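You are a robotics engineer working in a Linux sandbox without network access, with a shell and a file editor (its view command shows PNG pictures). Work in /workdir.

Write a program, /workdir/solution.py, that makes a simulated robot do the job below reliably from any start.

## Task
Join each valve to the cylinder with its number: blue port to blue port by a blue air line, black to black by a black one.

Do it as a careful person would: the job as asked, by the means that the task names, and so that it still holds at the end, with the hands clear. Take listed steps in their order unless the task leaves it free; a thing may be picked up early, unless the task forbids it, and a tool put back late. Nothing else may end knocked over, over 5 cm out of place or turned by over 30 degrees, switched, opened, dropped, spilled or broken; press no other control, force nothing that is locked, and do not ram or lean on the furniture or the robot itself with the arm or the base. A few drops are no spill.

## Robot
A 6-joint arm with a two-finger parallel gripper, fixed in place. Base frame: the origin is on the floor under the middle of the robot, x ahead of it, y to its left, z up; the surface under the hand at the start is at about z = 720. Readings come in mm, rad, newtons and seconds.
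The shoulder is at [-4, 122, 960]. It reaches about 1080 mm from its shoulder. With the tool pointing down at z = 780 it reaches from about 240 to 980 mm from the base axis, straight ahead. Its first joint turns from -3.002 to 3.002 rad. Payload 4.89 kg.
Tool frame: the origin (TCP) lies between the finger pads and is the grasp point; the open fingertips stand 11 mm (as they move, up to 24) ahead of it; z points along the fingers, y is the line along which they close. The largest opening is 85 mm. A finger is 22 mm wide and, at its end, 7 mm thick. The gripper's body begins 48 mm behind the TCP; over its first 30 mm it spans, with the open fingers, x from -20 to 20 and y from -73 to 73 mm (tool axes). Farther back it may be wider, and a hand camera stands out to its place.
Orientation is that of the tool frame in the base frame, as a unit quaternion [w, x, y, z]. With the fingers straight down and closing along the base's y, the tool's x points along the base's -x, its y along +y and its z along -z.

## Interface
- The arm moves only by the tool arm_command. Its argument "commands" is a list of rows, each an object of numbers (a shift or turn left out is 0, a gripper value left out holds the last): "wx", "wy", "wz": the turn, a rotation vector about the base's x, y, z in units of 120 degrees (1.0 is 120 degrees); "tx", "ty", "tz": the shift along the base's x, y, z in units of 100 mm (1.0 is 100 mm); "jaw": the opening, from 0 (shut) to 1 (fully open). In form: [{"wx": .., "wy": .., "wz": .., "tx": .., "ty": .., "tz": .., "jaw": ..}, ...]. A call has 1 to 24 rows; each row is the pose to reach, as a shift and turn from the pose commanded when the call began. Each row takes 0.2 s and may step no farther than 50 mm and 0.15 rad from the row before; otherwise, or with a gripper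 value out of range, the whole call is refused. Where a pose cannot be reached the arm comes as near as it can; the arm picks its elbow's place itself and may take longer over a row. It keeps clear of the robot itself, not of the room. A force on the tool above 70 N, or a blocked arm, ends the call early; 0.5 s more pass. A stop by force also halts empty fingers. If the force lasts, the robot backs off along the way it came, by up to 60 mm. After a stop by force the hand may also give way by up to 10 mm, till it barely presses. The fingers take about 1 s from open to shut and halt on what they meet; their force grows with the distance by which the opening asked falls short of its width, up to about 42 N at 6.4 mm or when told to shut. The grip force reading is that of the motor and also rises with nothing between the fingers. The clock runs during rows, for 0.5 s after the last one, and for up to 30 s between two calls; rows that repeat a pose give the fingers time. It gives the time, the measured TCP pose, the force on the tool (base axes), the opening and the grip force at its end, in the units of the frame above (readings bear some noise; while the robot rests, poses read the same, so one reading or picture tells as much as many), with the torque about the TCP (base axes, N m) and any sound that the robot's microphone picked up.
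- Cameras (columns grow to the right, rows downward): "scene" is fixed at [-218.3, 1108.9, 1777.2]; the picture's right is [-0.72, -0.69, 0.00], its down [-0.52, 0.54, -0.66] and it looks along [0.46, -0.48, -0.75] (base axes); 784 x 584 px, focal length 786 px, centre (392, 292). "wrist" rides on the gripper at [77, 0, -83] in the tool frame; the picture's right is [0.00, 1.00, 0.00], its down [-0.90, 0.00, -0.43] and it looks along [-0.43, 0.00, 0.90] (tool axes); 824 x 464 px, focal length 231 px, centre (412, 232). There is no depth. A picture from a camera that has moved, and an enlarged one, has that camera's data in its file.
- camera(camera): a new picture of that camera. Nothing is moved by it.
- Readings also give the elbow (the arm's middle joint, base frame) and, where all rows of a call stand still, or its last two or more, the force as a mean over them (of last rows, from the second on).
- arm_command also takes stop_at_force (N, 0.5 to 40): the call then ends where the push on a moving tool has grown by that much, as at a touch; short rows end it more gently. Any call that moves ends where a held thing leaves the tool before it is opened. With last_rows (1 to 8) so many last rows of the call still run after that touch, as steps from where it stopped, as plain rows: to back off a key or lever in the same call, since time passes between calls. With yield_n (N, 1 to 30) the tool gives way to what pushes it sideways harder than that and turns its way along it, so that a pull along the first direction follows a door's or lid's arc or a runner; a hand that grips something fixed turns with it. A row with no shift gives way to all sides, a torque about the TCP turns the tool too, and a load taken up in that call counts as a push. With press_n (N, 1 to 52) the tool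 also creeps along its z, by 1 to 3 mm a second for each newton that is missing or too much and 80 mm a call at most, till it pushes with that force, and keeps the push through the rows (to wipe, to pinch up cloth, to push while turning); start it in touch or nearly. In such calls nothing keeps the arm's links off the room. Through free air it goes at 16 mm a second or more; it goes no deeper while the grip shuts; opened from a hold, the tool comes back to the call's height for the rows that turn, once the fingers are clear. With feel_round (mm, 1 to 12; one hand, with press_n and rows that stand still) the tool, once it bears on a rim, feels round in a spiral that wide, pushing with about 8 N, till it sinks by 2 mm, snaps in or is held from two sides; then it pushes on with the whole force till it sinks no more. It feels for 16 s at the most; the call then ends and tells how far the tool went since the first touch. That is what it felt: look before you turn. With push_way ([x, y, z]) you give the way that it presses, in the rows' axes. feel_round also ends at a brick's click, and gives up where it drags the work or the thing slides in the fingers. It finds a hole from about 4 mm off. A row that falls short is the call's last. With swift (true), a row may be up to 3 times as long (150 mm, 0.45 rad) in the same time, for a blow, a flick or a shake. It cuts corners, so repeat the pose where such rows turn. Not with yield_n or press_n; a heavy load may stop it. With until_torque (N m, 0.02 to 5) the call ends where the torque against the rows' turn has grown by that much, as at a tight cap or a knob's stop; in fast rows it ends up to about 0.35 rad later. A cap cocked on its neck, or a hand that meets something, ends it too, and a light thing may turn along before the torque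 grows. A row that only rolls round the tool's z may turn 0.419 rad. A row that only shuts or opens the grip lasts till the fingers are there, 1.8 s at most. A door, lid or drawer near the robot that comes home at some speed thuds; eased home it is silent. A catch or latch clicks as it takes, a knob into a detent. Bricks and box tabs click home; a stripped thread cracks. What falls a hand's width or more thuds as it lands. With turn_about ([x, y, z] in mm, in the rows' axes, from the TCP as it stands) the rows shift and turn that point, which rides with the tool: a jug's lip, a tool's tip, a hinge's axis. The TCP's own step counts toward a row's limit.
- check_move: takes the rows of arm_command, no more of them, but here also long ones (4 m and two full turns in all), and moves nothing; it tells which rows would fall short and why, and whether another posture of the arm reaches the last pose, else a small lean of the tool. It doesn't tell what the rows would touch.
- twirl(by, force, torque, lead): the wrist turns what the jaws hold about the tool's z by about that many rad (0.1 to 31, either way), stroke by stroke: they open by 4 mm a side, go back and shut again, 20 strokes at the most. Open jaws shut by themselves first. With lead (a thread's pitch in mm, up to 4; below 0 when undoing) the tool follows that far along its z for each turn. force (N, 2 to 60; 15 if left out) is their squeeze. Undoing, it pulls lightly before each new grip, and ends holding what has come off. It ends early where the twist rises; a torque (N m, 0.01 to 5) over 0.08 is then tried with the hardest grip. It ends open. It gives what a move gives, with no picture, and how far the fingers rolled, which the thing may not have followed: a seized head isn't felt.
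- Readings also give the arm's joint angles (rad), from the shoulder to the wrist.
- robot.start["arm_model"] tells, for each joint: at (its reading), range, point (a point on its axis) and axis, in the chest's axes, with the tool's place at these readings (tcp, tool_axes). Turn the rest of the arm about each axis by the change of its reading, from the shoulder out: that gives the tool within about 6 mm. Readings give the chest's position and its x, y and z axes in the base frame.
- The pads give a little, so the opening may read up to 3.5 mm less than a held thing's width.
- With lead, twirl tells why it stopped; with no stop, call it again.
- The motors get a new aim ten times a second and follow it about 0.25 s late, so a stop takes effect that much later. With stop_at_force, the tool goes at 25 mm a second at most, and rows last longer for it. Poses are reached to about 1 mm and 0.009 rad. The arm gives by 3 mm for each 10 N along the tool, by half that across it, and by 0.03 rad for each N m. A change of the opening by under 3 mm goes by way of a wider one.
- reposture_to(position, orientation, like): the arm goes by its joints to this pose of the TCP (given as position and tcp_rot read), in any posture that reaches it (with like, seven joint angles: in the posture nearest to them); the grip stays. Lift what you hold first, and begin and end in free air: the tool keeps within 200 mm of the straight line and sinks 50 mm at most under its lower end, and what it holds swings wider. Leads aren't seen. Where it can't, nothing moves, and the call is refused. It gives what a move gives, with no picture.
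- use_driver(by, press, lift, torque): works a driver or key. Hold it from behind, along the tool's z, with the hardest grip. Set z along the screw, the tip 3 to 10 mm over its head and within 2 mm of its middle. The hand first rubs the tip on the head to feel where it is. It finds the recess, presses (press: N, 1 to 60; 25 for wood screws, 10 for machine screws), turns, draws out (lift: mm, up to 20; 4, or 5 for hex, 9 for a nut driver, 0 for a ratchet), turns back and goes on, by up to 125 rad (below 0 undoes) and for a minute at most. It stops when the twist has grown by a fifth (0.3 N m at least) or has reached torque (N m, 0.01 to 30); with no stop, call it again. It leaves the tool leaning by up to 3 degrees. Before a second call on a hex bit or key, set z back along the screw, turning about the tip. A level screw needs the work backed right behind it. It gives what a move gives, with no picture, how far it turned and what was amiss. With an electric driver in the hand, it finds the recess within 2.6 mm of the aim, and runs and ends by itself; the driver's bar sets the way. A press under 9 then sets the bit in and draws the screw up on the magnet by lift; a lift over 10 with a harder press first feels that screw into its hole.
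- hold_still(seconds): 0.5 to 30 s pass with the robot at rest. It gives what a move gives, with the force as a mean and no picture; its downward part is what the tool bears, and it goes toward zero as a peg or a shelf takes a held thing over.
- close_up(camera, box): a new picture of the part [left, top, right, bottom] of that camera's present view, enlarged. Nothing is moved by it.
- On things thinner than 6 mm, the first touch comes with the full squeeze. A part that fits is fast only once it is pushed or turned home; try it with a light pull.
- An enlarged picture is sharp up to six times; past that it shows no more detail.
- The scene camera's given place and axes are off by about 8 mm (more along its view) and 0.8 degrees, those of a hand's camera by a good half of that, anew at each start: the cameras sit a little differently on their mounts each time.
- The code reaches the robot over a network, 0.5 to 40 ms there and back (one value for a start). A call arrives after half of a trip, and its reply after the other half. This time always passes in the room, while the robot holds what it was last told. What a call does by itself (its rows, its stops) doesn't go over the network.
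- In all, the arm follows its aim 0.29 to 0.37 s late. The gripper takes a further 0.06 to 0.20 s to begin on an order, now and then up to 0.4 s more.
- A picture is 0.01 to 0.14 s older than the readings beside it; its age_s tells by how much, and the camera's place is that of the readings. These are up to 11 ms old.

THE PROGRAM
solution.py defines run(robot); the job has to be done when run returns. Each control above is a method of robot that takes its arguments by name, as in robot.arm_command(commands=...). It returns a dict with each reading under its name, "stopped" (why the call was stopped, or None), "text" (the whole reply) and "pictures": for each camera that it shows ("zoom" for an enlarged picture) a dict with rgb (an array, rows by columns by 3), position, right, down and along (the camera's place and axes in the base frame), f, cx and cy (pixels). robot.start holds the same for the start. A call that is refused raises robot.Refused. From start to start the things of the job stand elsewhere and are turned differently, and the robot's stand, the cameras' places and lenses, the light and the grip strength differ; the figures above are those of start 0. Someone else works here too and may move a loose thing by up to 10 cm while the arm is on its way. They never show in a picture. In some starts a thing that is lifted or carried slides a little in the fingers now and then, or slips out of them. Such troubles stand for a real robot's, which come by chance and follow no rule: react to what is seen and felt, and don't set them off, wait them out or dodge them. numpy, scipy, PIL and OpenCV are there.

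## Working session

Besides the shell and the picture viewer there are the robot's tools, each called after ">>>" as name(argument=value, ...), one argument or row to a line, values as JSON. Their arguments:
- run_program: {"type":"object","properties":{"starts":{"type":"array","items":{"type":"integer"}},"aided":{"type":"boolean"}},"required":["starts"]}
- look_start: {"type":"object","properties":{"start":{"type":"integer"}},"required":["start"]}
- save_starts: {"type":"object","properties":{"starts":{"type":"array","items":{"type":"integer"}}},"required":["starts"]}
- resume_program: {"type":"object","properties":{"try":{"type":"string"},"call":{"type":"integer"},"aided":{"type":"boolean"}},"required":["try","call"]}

Start 0 reads:
time_s: 0.0
position: [448.5, 353.4, 1068.2]
tcp_rot: [0.0, 0.0, 1.0, 0.0]
contact_force: [-0.3, -0.5, 0.8]
moment: [0.01, -0.01, 0.02]
gripper_width: 85.3
grasp_force: 0.0
joint angles: [0.48, 0.054, 0.0, 1.709, 1.761, 1.571, 0.478]
elbow: [76.7, 17.9, 1383.7]
chest position: [0.0, -0.1, 960.0]
chest axes: [[1.0, 0.0002, 0.0], [-0.0002, 1.0, 0.0], [0.0, 0.0, 1.0]]
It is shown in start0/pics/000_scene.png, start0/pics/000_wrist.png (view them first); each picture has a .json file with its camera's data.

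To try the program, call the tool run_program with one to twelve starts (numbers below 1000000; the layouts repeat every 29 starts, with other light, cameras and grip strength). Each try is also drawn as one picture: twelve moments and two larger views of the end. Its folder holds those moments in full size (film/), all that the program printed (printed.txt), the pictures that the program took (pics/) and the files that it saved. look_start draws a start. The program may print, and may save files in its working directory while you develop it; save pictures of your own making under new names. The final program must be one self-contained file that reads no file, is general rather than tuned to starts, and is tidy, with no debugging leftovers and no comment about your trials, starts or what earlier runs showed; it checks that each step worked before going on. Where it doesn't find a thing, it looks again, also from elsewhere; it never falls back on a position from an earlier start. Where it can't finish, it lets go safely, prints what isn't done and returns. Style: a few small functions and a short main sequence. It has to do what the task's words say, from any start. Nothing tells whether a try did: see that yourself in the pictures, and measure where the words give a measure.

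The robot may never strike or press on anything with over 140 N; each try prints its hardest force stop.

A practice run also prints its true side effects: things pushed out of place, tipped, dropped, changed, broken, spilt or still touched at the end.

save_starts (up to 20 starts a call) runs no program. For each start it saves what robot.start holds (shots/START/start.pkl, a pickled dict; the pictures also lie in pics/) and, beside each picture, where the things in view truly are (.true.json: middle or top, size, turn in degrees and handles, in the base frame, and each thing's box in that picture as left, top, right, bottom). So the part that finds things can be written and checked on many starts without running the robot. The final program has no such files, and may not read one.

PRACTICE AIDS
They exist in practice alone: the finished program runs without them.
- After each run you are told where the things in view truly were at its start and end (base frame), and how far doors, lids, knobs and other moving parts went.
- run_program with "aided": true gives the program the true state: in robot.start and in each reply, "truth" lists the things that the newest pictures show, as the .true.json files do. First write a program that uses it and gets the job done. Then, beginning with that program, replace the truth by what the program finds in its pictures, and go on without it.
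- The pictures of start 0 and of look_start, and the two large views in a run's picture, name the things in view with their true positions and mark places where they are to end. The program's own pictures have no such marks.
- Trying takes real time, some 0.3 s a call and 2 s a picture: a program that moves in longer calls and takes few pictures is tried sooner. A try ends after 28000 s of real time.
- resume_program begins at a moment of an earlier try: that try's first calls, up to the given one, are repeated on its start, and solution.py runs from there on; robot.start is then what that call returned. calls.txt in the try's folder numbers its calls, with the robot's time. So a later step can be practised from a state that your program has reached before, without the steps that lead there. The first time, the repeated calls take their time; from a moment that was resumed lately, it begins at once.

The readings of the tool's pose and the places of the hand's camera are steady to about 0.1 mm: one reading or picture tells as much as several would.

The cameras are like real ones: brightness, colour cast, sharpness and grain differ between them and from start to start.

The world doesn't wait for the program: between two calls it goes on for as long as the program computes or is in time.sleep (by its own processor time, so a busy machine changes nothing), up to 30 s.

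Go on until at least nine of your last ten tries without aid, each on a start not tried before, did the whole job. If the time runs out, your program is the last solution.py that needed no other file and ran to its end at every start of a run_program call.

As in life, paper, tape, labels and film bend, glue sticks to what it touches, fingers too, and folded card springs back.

```bash
cd /workdir; ls -laR . | head -50; cat start0/pics/*.json; nproc; free -g
```

```text
.:
total 16
drwxr-xr-x  4 agent agent 4096 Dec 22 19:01 .
drwxr-xr-x 22 root  root  4096 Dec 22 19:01 ..
drwxr-xr-x  2 agent agent 4096 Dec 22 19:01 pics
drwxr-xr-x  3 agent agent 4096 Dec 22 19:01 start0

./pics:
total 8
drwxr-xr-x 2 agent agent 4096 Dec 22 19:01 .
drwxr-xr-x 4 agent agent 4096 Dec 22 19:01 ..

./start0:
total 12
drwxr-xr-x 3 agent agent 4096 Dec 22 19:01 .
drwxr-xr-x 4 agent agent 4096 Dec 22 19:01 ..
drwxr-xr-x 2 agent agent 4096 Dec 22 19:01 pics

./start0/pics:
total 1156
drwxr-xr-x 2 agent agent   4096 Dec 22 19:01 .
drwxr-xr-x 3 agent agent   4096 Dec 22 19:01 ..
-rw-r--r-- 1 agent agent    199 Jan  1  1970 000_scene.json
-rw-r--r-- 1 agent agent 639825 Jan  1  1970 000_scene.png
-rw-r--r-- 1 agent agent    194 Jan  1  1970 000_wrist.json
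-rw-r--r-- 1 agent agent 521214 Jan  1  1970 000_wrist.png
{"position": [-218.3, 1108.9, 1777.2], "right": [-0.7226, -0.6913, 0.0], "down": [-0.5178, 0.5413, -0.6625], "along": [0.4579, -0.4787, -0.7491], "f": 786.0, "cx": 392.0, "cy": 292.0, "age_s": 0.014}{"position": [371.4, 352.9, 1151.0], "right": [0.0002, 1.0, -0.0009], "down": [0.9028, 0.0002, 0.4301], "along": [0.4301, -0.0008, -0.9028], "f": 230.6, "cx": 412.0, "cy": 232.0, "age_s": 0.015}2
               total        used        free      shared  buff/cache   available
Mem:               3           0           3           0           0           3
Swap:              0           0           0
```

View /workdir/start0/pics/000_scene.png

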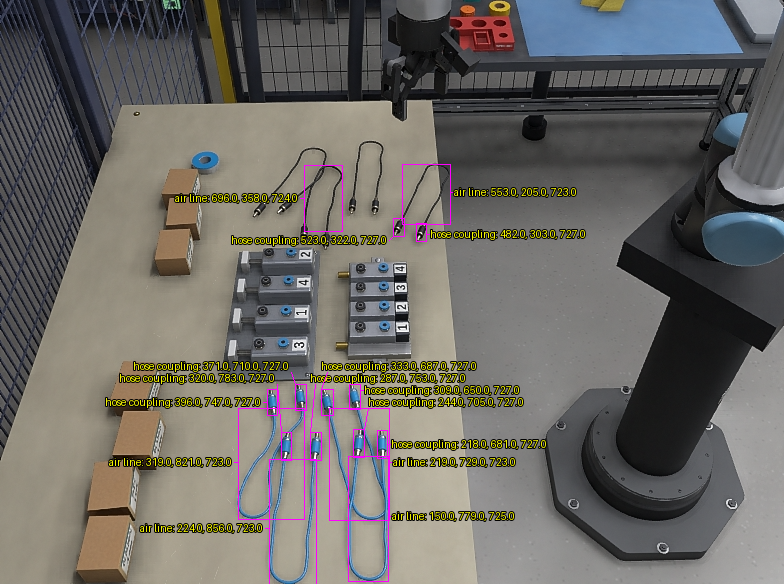

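View /workdir/start0/pics/000_wrist.png

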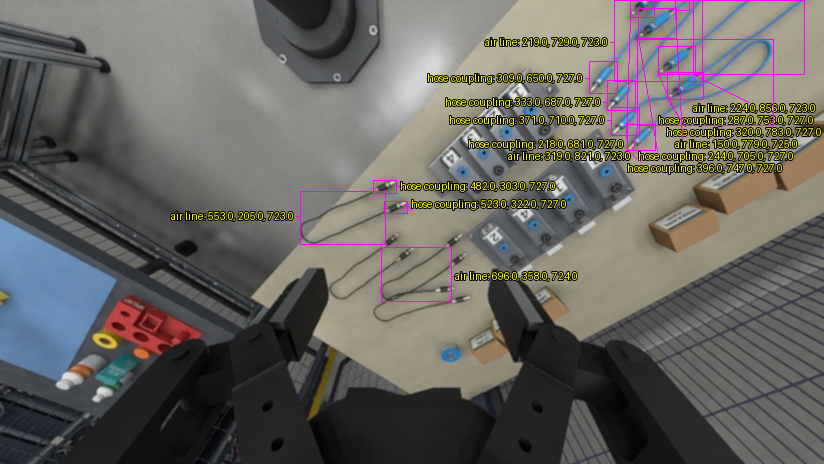

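>>> save_starts(
  starts=[0,1,2,3,4,5,6,7,8,9,10,11,12,13,14,15,16,17,18,19],
)

```text
shots/0: start.pkl, pics/000_scene.true.json, pics/000_wrist.true.json
shots/1: start.pkl, pics/000_scene.true.json, pics/000_wrist.true.json
shots/2: start.pkl, pics/000_scene.true.json, pics/000_wrist.true.json
shots/3: start.pkl, pics/000_scene.true.json, pics/000_wrist.true.json
shots/4: start.pkl, pics/000_scene.true.json, pics/000_wrist.true.json
shots/5: start.pkl, pics/000_scene.true.json, pics/000_wrist.true.json
shots/6: start.pkl, pics/000_scene.true.json, pics/000_wrist.true.json
shots/7: start.pkl, pics/000_scene.true.json, pics/000_wrist.true.json
shots/8: start.pkl, pics/000_scene.true.json, pics/000_wrist.true.json
shots/9: start.pkl, pics/000_scene.true.json, pics/000_wrist.true.json
shots/10: start.pkl, pics/000_scene.true.json, pics/000_wrist.true.json
shots/11: start.pkl, pics/000_scene.true.json, pics/000_wrist.true.json
shots/12: start.pkl, pics/000_scene.true.json, pics/000_wrist.true.json
shots/13: start.pkl, pics/000_scene.true.json, pics/000_wrist.true.json
shots/14: start.pkl, pics/000_scene.true.json, pics/000_wrist.true.json
shots/15: start.pkl, pics/000_scene.true.json, pics/000_wrist.true.json
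shots/16: start.pkl, pics/000_scene.true.json, pics/000_wrist.true.json
shots/17: start.pkl, pics/000_scene.true.json, pics/000_wrist.true.json
shots/18: start.pkl, pics/000_scene.true.json, pics/000_wrist.true.json
shots/19: start.pkl, pics/000_scene.true.json, pics/000_wrist.true.json
```

```bash
cd /workdir; ls -R shots/0; cat shots/0/pics/000_scene.true.json; echo; cat shots/0/pics/000_wrist.true.json; python3 -c "
import pickle
d=pickle.load(open('shots/0/start.pkl','rb'))
for k,v in d.items():
    if k=='pictures':
        for c in v: print(c,{a:(b.shape if hasattr(b,'shape') else b) for a,b in v[c].items()})
    else: print(k,v)
"; python3 -V; pip list 2>/dev/null
```

```text
shots/0:
pics
start.pkl

shots/0/pics:
000_scene.json
000_scene.png
000_scene.true.json
000_wrist.json
000_wrist.png
000_wrist.true.json
{"time_s": 0.0, "things": [{"name": "air line", "centre": [224.0, 856.0, 723.0], "corners": [[306.0, 800.0, 727.0], [183.0, 925.0, 722.0], [155.0, 904.0, 722.0], [273.0, 770.0, 727.0]], "top_z": 727.0, "box": [269, 459, 316, 584]}, {"name": "hose coupling", "centre": [287.0, 753.0, 727.0], "size": [14.0, 14.0, 46.0], "yaw": 44.0, "tilt": 90, "foot_top_z": [720.0, 734.0], "box": [310, 432, 321, 460]}, {"name": "hose coupling", "centre": [320.0, 783.0, 727.0], "size": [14.0, 14.0, 46.0], "yaw": -143.0, "tilt": 90, "foot_top_z": [720.0, 734.0], "box": [281, 432, 291, 460]}, {"name": "air line", "centre": [150.0, 779.0, 725.0], "corners": [[202.0, 696.0, 727.0], [230.0, 722.0, 727.0], [104.0, 847.0, 722.0], [80.0, 826.0, 722.0]], "top_z": 727.0, "box": [348, 456, 388, 581]}, {"name": "hose coupling", "centre": [218.0, 681.0, 727.0], "size": [14.0, 14.0, 46.0], "yaw": 41.0, "tilt": 90, "foot_top_z": [719.0, 734.0], "box": [377, 430, 387, 458]}, {"name": "hose coupling",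 "centre": [244.0, 705.0, 727.0], "size": [14.0, 14.0, 46.0], "yaw": 25.0, "tilt": 90, "foot_top_z": [720.0, 734.0], "box": [353, 429, 364, 457]}, {"name": "air line", "centre": [219.0, 729.0, 723.0], "corners": [[290.0, 661.0, 727.0], [315.0, 699.0, 727.0], [157.0, 782.0, 722.0], [139.0, 756.0, 722.0]], "top_z": 727.0, "box": [329, 408, 389, 520]}, {"name": "hose coupling", "centre": [309.0, 650.0, 727.0], "size": [14.0, 14.0, 46.0], "yaw": 60.0, "tilt": 90, "foot_top_z": [720.0, 734.0], "box": [349, 384, 360, 409]}, {"name": "hose coupling", "centre": [333.0, 687.0, 727.0], "size": [14.0, 14.0, 46.0], "yaw": -122.0, "tilt": 90, "foot_top_z": [720.0, 734.0], "box": [321, 389, 333, 415]}, {"name": "air line", "centre": [319.0, 821.0, 723.0], "corners": [[378.0, 759.0, 727.0], [291.0, 897.0, 722.0], [263.0, 879.0, 722.0], [353.0, 722.0, 727.0]], "top_z": 727.0, "box": [238, 408, 304, 519]}, {"name": "hose coupling", "centre": [371.0, 710.0, 727.0], "size": [14.0, 14.0, 46.0], "yaw": 57.0, "tilt": 90, "foot_top_z": [720.0, 734.0], "box": [295, 384, 306, 410]}, {"name": "hose coupling", "centre": [396.0, 747.0, 727.0], "size": [14.0, 14.0, 46.0], "yaw": -124.0, "tilt": 90, "foot_top_z": [720.0, 734.0], "box": [267, 389, 277, 415]}, {"name": "air line", "centre": [553.0, 205.0, 723.0], "corners": [[604.0, 140.0, 722.0], [532.0, 302.0, 727.0], [491.0, 283.0, 727.0], [571.0, 124.0, 721.0]], "top_z": 727.0, "box": [402, 164, 450, 224]}, {"name": "hose coupling", "centre": [482.0, 303.0, 727.0], "size": [14.0, 14.0, 46.0], "yaw": 25.0, "tilt": 90, "foot_top_z": [720.0, 734.0], "box": [416, 223, 426, 241]}, {"name": "hose coupling", "centre": [523.0, 322.0, 727.0], "size": [14.0, 14.0, 46.0], "yaw": 25.0, "tilt": 90, "foot_top_z": [720.0, 734.0], "box": [393, 218, 404, 236]}, {"name":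 "air line", "centre": [696.0, 358.0, 724.0], "corners": [[757.0, 301.0, 727.0], [658.0, 441.0, 727.0], [612.0, 426.0, 727.0], [726.0, 283.0, 724.0]], "top_z": 727.0, "box": [304, 165, 342, 231]}]}
{"time_s": 0.0, "things": [{"name": "air line", "centre": [224.0, 856.0, 723.0], "corners": [[306.0, 800.0, 727.0], [183.0, 925.0, 722.0], [155.0, 904.0, 722.0], [273.0, 770.0, 727.0]], "top_z": 727.0, "box": [693, 0, 804, 74]}, {"name": "hose coupling", "centre": [287.0, 753.0, 727.0], "size": [14.0, 14.0, 46.0], "yaw": 44.0, "tilt": 90, "foot_top_z": [720.0, 734.0], "box": [658, 46, 695, 74]}, {"name": "hose coupling", "centre": [320.0, 783.0, 727.0], "size": [14.0, 14.0, 46.0], "yaw": -143.0, "tilt": 90, "foot_top_z": [720.0, 734.0], "box": [667, 72, 703, 99]}, {"name": "air line", "centre": [150.0, 779.0, 725.0], "corners": [[202.0, 696.0, 727.0], [230.0, 722.0, 727.0], [104.0, 847.0, 722.0], [80.0, 826.0, 722.0]], "top_z": 727.0, "box": [675, 0, 689, 10]}, {"name": "hose coupling", "centre": [218.0, 681.0, 727.0], "size": [14.0, 14.0, 46.0], "yaw": 41.0, "tilt": 90, "foot_top_z": [719.0, 734.0], "box": [630, 0, 654, 17]}, {"name": "hose coupling", "centre": [244.0, 705.0, 727.0], "size": [14.0, 14.0, 46.0], "yaw": 25.0, "tilt": 90, "foot_top_z": [720.0, 734.0], "box": [638, 8, 676, 38]}, {"name": "air line", "centre": [219.0, 729.0, 723.0], "corners": [[290.0, 661.0, 727.0], [315.0, 699.0, 727.0], [157.0, 782.0, 722.0], [139.0, 756.0, 722.0]], "top_z": 727.0, "box": [614, 0, 702, 81]}, {"name": "hose coupling", "centre": [309.0, 650.0, 727.0], "size": [14.0, 14.0, 46.0], "yaw": 60.0, "tilt": 90, "foot_top_z": [720.0, 734.0], "box": [589, 61, 617, 93]}, {"name": "hose coupling", "centre": [333.0, 687.0, 727.0], "size": [14.0, 14.0, 46.0], "yaw": -122.0, "tilt": 90, "foot_top_z":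 [720.0, 734.0], "box": [607, 80, 635, 110]}, {"name": "air line", "centre": [319.0, 821.0, 723.0], "corners": [[378.0, 759.0, 727.0], [291.0, 897.0, 722.0], [263.0, 879.0, 722.0], [353.0, 722.0, 727.0]], "top_z": 727.0, "box": [637, 39, 773, 125]}, {"name": "hose coupling", "centre": [371.0, 710.0, 727.0], "size": [14.0, 14.0, 46.0], "yaw": 57.0, "tilt": 90, "foot_top_z": [720.0, 734.0], "box": [611, 107, 639, 135]}, {"name": "hose coupling", "centre": [396.0, 747.0, 727.0], "size": [14.0, 14.0, 46.0], "yaw": -124.0, "tilt": 90, "foot_top_z": [720.0, 734.0], "box": [627, 124, 655, 150]}, {"name": "air line", "centre": [553.0, 205.0, 723.0], "corners": [[604.0, 140.0, 722.0], [532.0, 302.0, 727.0], [491.0, 283.0, 727.0], [571.0, 124.0, 721.0]], "top_z": 727.0, "box": [300, 191, 385, 244]}, {"name": "hose coupling", "centre": [482.0, 303.0, 727.0], "size": [14.0, 14.0, 46.0], "yaw": 25.0, "tilt": 90, "foot_top_z": [720.0, 734.0], "box": [373, 180, 396, 193]}, {"name": "hose coupling", "centre": [523.0, 322.0, 727.0], "size": [14.0, 14.0, 46.0], "yaw": 25.0, "tilt": 90, "foot_top_z": [720.0, 734.0], "box": [384, 201, 407, 213]}, {"name": "air line", "centre": [696.0, 358.0, 724.0], "corners": [[757.0, 301.0, 727.0], [658.0, 441.0, 727.0], [612.0, 426.0, 727.0], [726.0, 283.0, 724.0]], "top_z": 727.0, "box": [381, 247, 451, 301]}]}stopped None
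text time_s: 0.0
position: [448.5, 353.4, 1068.2]
tcp_rot: [0.0, 0.0, 1.0, 0.0]
contact_force: [-0.3, -0.5, 0.8]
moment: [0.01, -0.01, 0.02]
gripper_width: 85.3
grasp_force: 0.0
joint angles: [0.48, 0.054, 0.0, 1.709, 1.761, 1.571, 0.478]
elbow: [76.7, 17.9, 1383.7]
chest position: [0.0, -0.1, 960.0]
chest axes: [[1.0, 0.0002, 0.0], [-0.0002, 1.0, 0.0], [0.0, 0.0, 1.0]]
time_s 0.0
position [448.5, 353.4, 1068.2]
tcp_rot [0.0, 0.0, 1.0, 0.0]
contact_force [-0.3, -0.5, 0.8]
moment [0.01, -0.01, 0.02]
gripper_width 85.3
grasp_force 0.0
joint angles [0.48, 0.054, 0.0, 1.709, 1.761, 1.571, 0.478]
elbow [76.7, 17.9, 1383.7]
chest position [0.0, -0.1, 960.0]
chest axes [[1.0, 0.0002, 0.0], [-0.0002, 1.0, 0.0], [0.0, 0.0, 1.0]]
scene {'position': (3,), 'right': (3,), 'down': (3,), 'along': (3,), 'f': 786.0, 'cx': 392.0, 'cy': 292.0, 'age_s': 0.014, 'rgb': (584, 784, 3)}
wrist {'position': (3,), 'right': (3,), 'down': (3,), 'along': (3,), 'f': 230.6, 'cx': 412.0, 'cy': 232.0, 'age_s': 0.015, 'rgb': (464, 824, 3)}
arm_model {'at': [0.47927, 0.05376, 0.0, 1.7078, 1.76104, 1.57027, 0.47892], 'range': [[-2.96706, 2.96706], [-1.65806, 1.95477], [0.0, 0.0], [0.03491, 2.86234], [-1.15192, 4.76475], [-2.96706, 2.96706], [-3.05433, 3.05433]], 'point': [[60.0, 0.0, 0.0], [-3.6, 122.5, 0.0], [-3.6, 122.5, 0.0], [77.0, 16.7, 424.4], [418.5, 194.2, 350.1], [360.0, 306.9, 350.1], [448.6, 353.0, 250.0]], 'axis': [[0.0, 0.0, 1.0], [-0.4611, 0.8873, 0.0], [0.0, 0.0, 0.0], [-0.4611, 0.8873, 0.0], [0.4611, -0.8873, 0.0], [-0.8873, -0.4611, 0.0004], [-0.0006, 0.0002, -1.0]], 'slides': [False, False, False, False, False, False, False], 'tcp': [448.6, 353.1, 108.0], 'tool_axes': [[-1.0, -0.0004, 0.0006], [-0.0004, 1.0, 0.0002], [-0.0006, 0.0002, -1.0]]}
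Python 3.13.15
```

>>> save_starts(
  starts=[20,21,22,23,24,25,26,27,28],
)

```text
shots/20: start.pkl, pics/000_scene.true.json, pics/000_wrist.true.json
shots/21: start.pkl, pics/000_scene.true.json, pics/000_wrist.true.json
shots/22: start.pkl, pics/000_scene.true.json, pics/000_wrist.true.json
shots/23: start.pkl, pics/000_scene.true.json, pics/000_wrist.true.json
shots/24: start.pkl, pics/000_scene.true.json, pics/000_wrist.true.json
shots/25: start.pkl, pics/000_scene.true.json, pics/000_wrist.true.json
shots/26: start.pkl, pics/000_scene.true.json, pics/000_wrist.true.json
shots/27: start.pkl, pics/000_scene.true.json, pics/000_wrist.true.json
shots/28: start.pkl, pics/000_scene.true.json, pics/000_wrist.true.json
```

```bash
cd /workdir; mkdir -p dev; python3 -c "
import numpy, scipy, cv2, PIL; print(numpy.__version__, scipy.__version__, cv2.__version__, PIL.__version__)
import pickle, numpy as np
from PIL import Image
for k in range(0,29,6):
    ims=[]
    for s in range(k,k+6):
        if s<29:
            d=pickle.load(open(f'shots/{s}/start.pkl','rb'))
            ims.append(d['pictures']['scene']['rgb'])
            p=d['pictures']
            print(s,d['position'],d['tcp_rot'],d['chest position'],np.round(p['scene']['position']),p['scene']['f'],p['scene']['rgb'].shape,p['wrist']['f'],p['wrist']['rgb'].shape, np.round(p['wrist']['position']-np.array(d['position']),1))
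        else: ims.append(ims[-1]*0)
    ims=[cv2.resize(i,(784,584)) for i in ims]
    Image.fromarray(np.vstack([np.hstack(ims[:3]),np.hstack(ims[3:])])).save(f'dev/m{k}.png')
"; fc-list | head; which gcc g++ cc
```

```text
2.3.5 1.16.1 4.12.0 12.3.0
0 [448.5, 353.4, 1068.2] [0.0, 0.0, 1.0, 0.0] [0.0, -0.1, 960.0] [-218. 1109. 1777.] 786.0 (584, 784, 3) 230.6 (464, 824, 3) [-77.1  -0.5  82.8]
1 [510.9, 230.6, 987.6] [0.0, 0.0, 1.0, 0.0] [0.0, 0.1, 960.0] [-136. 1145. 1073.] 759.7 (584, 784, 3) 230.6 (464, 824, 3) [-77.3  -0.4  83. ]
2 [531.5, 178.0, 1022.8] [0.0, 0.0, 1.0, 0.0] [-0.0, 0.1, 959.9] [-275.  552. 1537.] 677.3 (584, 784, 3) 230.6 (464, 824, 3) [-77.1   0.   82.9]
3 [488.2, 391.0, 1074.3] [0.0, 0.0, 1.0, 0.0] [0.1, -0.1, 960.0] [ -51.  632. 1607.] 626.1 (584, 784, 3) 230.6 (464, 824, 3) [-76.8  -0.1  82.7]
4 [16.6, 437.5, 996.2] [0.0, 0.0, 1.0, 0.0] [-0.1, -0.1, 960.1] [ 317. 1000. 1538.] 593.7 (584, 784, 3) 230.6 (464, 824, 3) [-76.6  -0.1  82.7]
5 [538.8, 254.1, 1027.5] [0.0, 0.0, 1.0, 0.0] [0.2, -0.1, 960.1] [1224.    6. 1046.] 784.4 (584, 784, 3) 230.6 (464, 824, 3) [-77.1  -0.5  82.9]
6 [523.6, 263.9, 1046.6] [0.001, 0.0, 1.0, 0.0] [-0.1, 0.0, 960.1] [ 189.  979. 1627.] 567.0 (584, 784, 3) 230.6 (464, 824, 3) [-76.6  -0.1  82.7]
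7 [420.2, 218.4, 1026.2] [0.0, 0.0, 1.0, 0.0] [-0.1, -0.1, 959.9] [ 464.  955. 1614.] 571.4 (584, 784, 3) 230.6 (464, 824, 3) [-76.9  -0.4  83. ]
8 [255.2, 356.1, 1065.2] [0.001, -0.001, 1.0, 0.0] [0.1, 0.1, 959.9] [ 658. -227. 1428.] 642.3 (584, 784, 3) 230.6 (464, 824, 3) [-77.4   0.   82.9]
9 [-66.0, 582.7, 1035.0] [0.0, 0.0, 1.0, 0.0] [-0.0, 0.2, 960.0] [ 343. 1036. 1623.] 652.2 (584, 784, 3) 230.6 (464, 824, 3) [-76.9  -0.5  82.7]
10 [9.1, 539.3, 1063.0] [0.0, 0.0, 1.0, 0.0] [0.0, 0.0, 960.0] [ 795.  -14. 1437.] 589.7 (584, 784, 3) 230.6 (464, 824, 3) [-76.9  -0.3  82.7]
11 [546.4, 124.6, 1032.1] [0.0, 0.0, 1.0, 0.0] [0.1, -0.0, 959.9] [-370.  612. 1387.] 734.4 (584, 784, 3) 230.6 (464, 824, 3) [-76.6   0.2  83.1]
12 [393.9, 345.6, 974.7] [0.0, 0.0, 1.0, 0.0] [-0.1, 0.1, 959.9] [ 314. 1089. 1589.] 553.1 (584, 784, 3) 230.6 (464, 824, 3) [-77.4   0.2  83. ]
13 [11.3, 431.1, 996.3] [0.0, 0.0, 1.0, 0.0] [0.1, 0.0, 959.9] [  47. 1146. 1402.] 594.2 (584, 784, 3) 230.6 (464, 824, 3) [-76.9  -0.2  82.9]
14 [553.1, 88.9, 1030.1] [0.0, 0.0, 1.0, 0.0] [-0.1, 0.0, 959.9] [ 312. 1067. 1542.] 560.5 (584, 784, 3) 230.6 (464, 824, 3) [-77.2  -0.2  82.9]
15 [434.9, 232.8, 1035.3] [0.0, 0.0, 1.0, 0.0] [0.1, -0.2, 960.0] [-402.  612. 1370.] 658.4 (584, 784, 3) 230.6 (464, 824, 3) [-77.1   0.3  82.6]
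16 [613.9, 123.1, 1012.7] [0.0, 0.0, 1.0, 0.0] [-0.0, -0.0, 960.1] [ 188. 1190. 1500.] 551.1 (584, 784, 3) 230.6 (464, 824, 3) [-76.8  -0.2  82.9]
17 [310.6, 477.2, 1025.7] [0.0, 0.0, 1.0, 0.0] [0.1, 0.1, 959.9] [ 330.  925. 1611.] 600.9 (584, 784, 3) 230.6 (464, 824, 3) [-76.3  -0.3  83. ]
18 [140.6, 424.4, 998.1] [0.0, 0.0, 1.0, 0.0] [0.0, -0.1, 960.1] [ 811.   87. 1595.] 563.7 (584, 784, 3) 230.6 (464, 824, 3) [-76.5  -0.3  82.4]
19 [395.4, 498.6, 1010.1] [0.0, -0.001, 1.0, 0.0] [0.0, 0.0, 960.0] [ -83.  980. 1346.] 645.8 (584, 784, 3) 230.6 (464, 824, 3) [-77.1  -0.3  82.9]
20 [289.8, 341.8, 1051.7] [0.0, -0.001, 1.0, 0.0] [-0.2, -0.1, 960.0] [ -51. 1009. 1528.] 585.5 (584, 784, 3) 230.6 (464, 824, 3) [-77.    0.3  82.8]
21 [575.7, 162.8, 1034.4] [0.0, 0.0, 1.0, 0.0] [0.1, 0.1, 959.9] [ 290. 1157. 1437.] 568.6 (584, 784, 3) 230.6 (464, 824, 3) [-76.7   0.2  82.7]
22 [501.2, 251.2, 992.9] [0.0, 0.0, 1.0, 0.0] [-0.0, 0.1, 960.2] [-122.  889. 1351.] 646.7 (584, 784, 3) 230.6 (464, 824, 3) [-76.7  -0.5  82.8]
23 [459.3, 238.4, 1077.1] [0.001, 0.0, 1.0, 0.0] [-0.0, -0.0, 960.0] [ 912.   38. 1521.] 622.2 (584, 784, 3) 230.6 (464, 824, 3) [-76.7  -0.6  82.6]
24 [399.1, 321.0, 1057.5] [0.0, 0.0, 1.0, 0.0] [0.0, -0.0, 960.0] [ 551. -340. 1360.] 710.7 (584, 784, 3) 230.6 (464, 824, 3) [-76.6   0.3  83.2]
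25 [603.5, 99.2, 1025.9] [0.0, 0.0, 1.0, 0.0] [0.0, 0.2, 960.1] [  90. 1225. 1329.] 604.0 (584, 784, 3) 230.6 (464, 824, 3) [-76.5  -0.3  83.1]
26 [540.3, 148.8, 1046.0] [0.0, 0.0, 1.0, 0.001] [0.1, 0.2, 960.0] [1052.  114. 1541.] 621.4 (584, 784, 3) 230.6 (464, 824, 3) [-77.3   0.   83.1]
27 [18.0, 587.8, 1013.9] [0.0, 0.0, 1.0, 0.0] [0.0, -0.2, 960.1] [ 610. -122. 1583.] 580.9 (584, 784, 3) 230.6 (464, 824, 3) [-76.   -0.1  80.5]
28 [531.3, 333.5, 1009.3] [-0.001, 0.0, 1.0, 0.0] [0.1, -0.1, 960.1] [  32.  996. 1522.] 616.2 (584, 784, 3) 230.6 (464, 824, 3) [-76.8   0.2  83.1]bash: fc-list: command not found
which: no gcc in (/usr/local/sbin:/usr/local/bin:/usr/sbin:/usr/bin:/sbin:/bin)
which: no g++ in (/usr/local/sbin:/usr/local/bin:/usr/sbin:/usr/bin:/sbin:/bin)
which: no cc in (/usr/local/sbin:/usr/local/bin:/usr/sbin:/usr/bin:/sbin:/bin)
```

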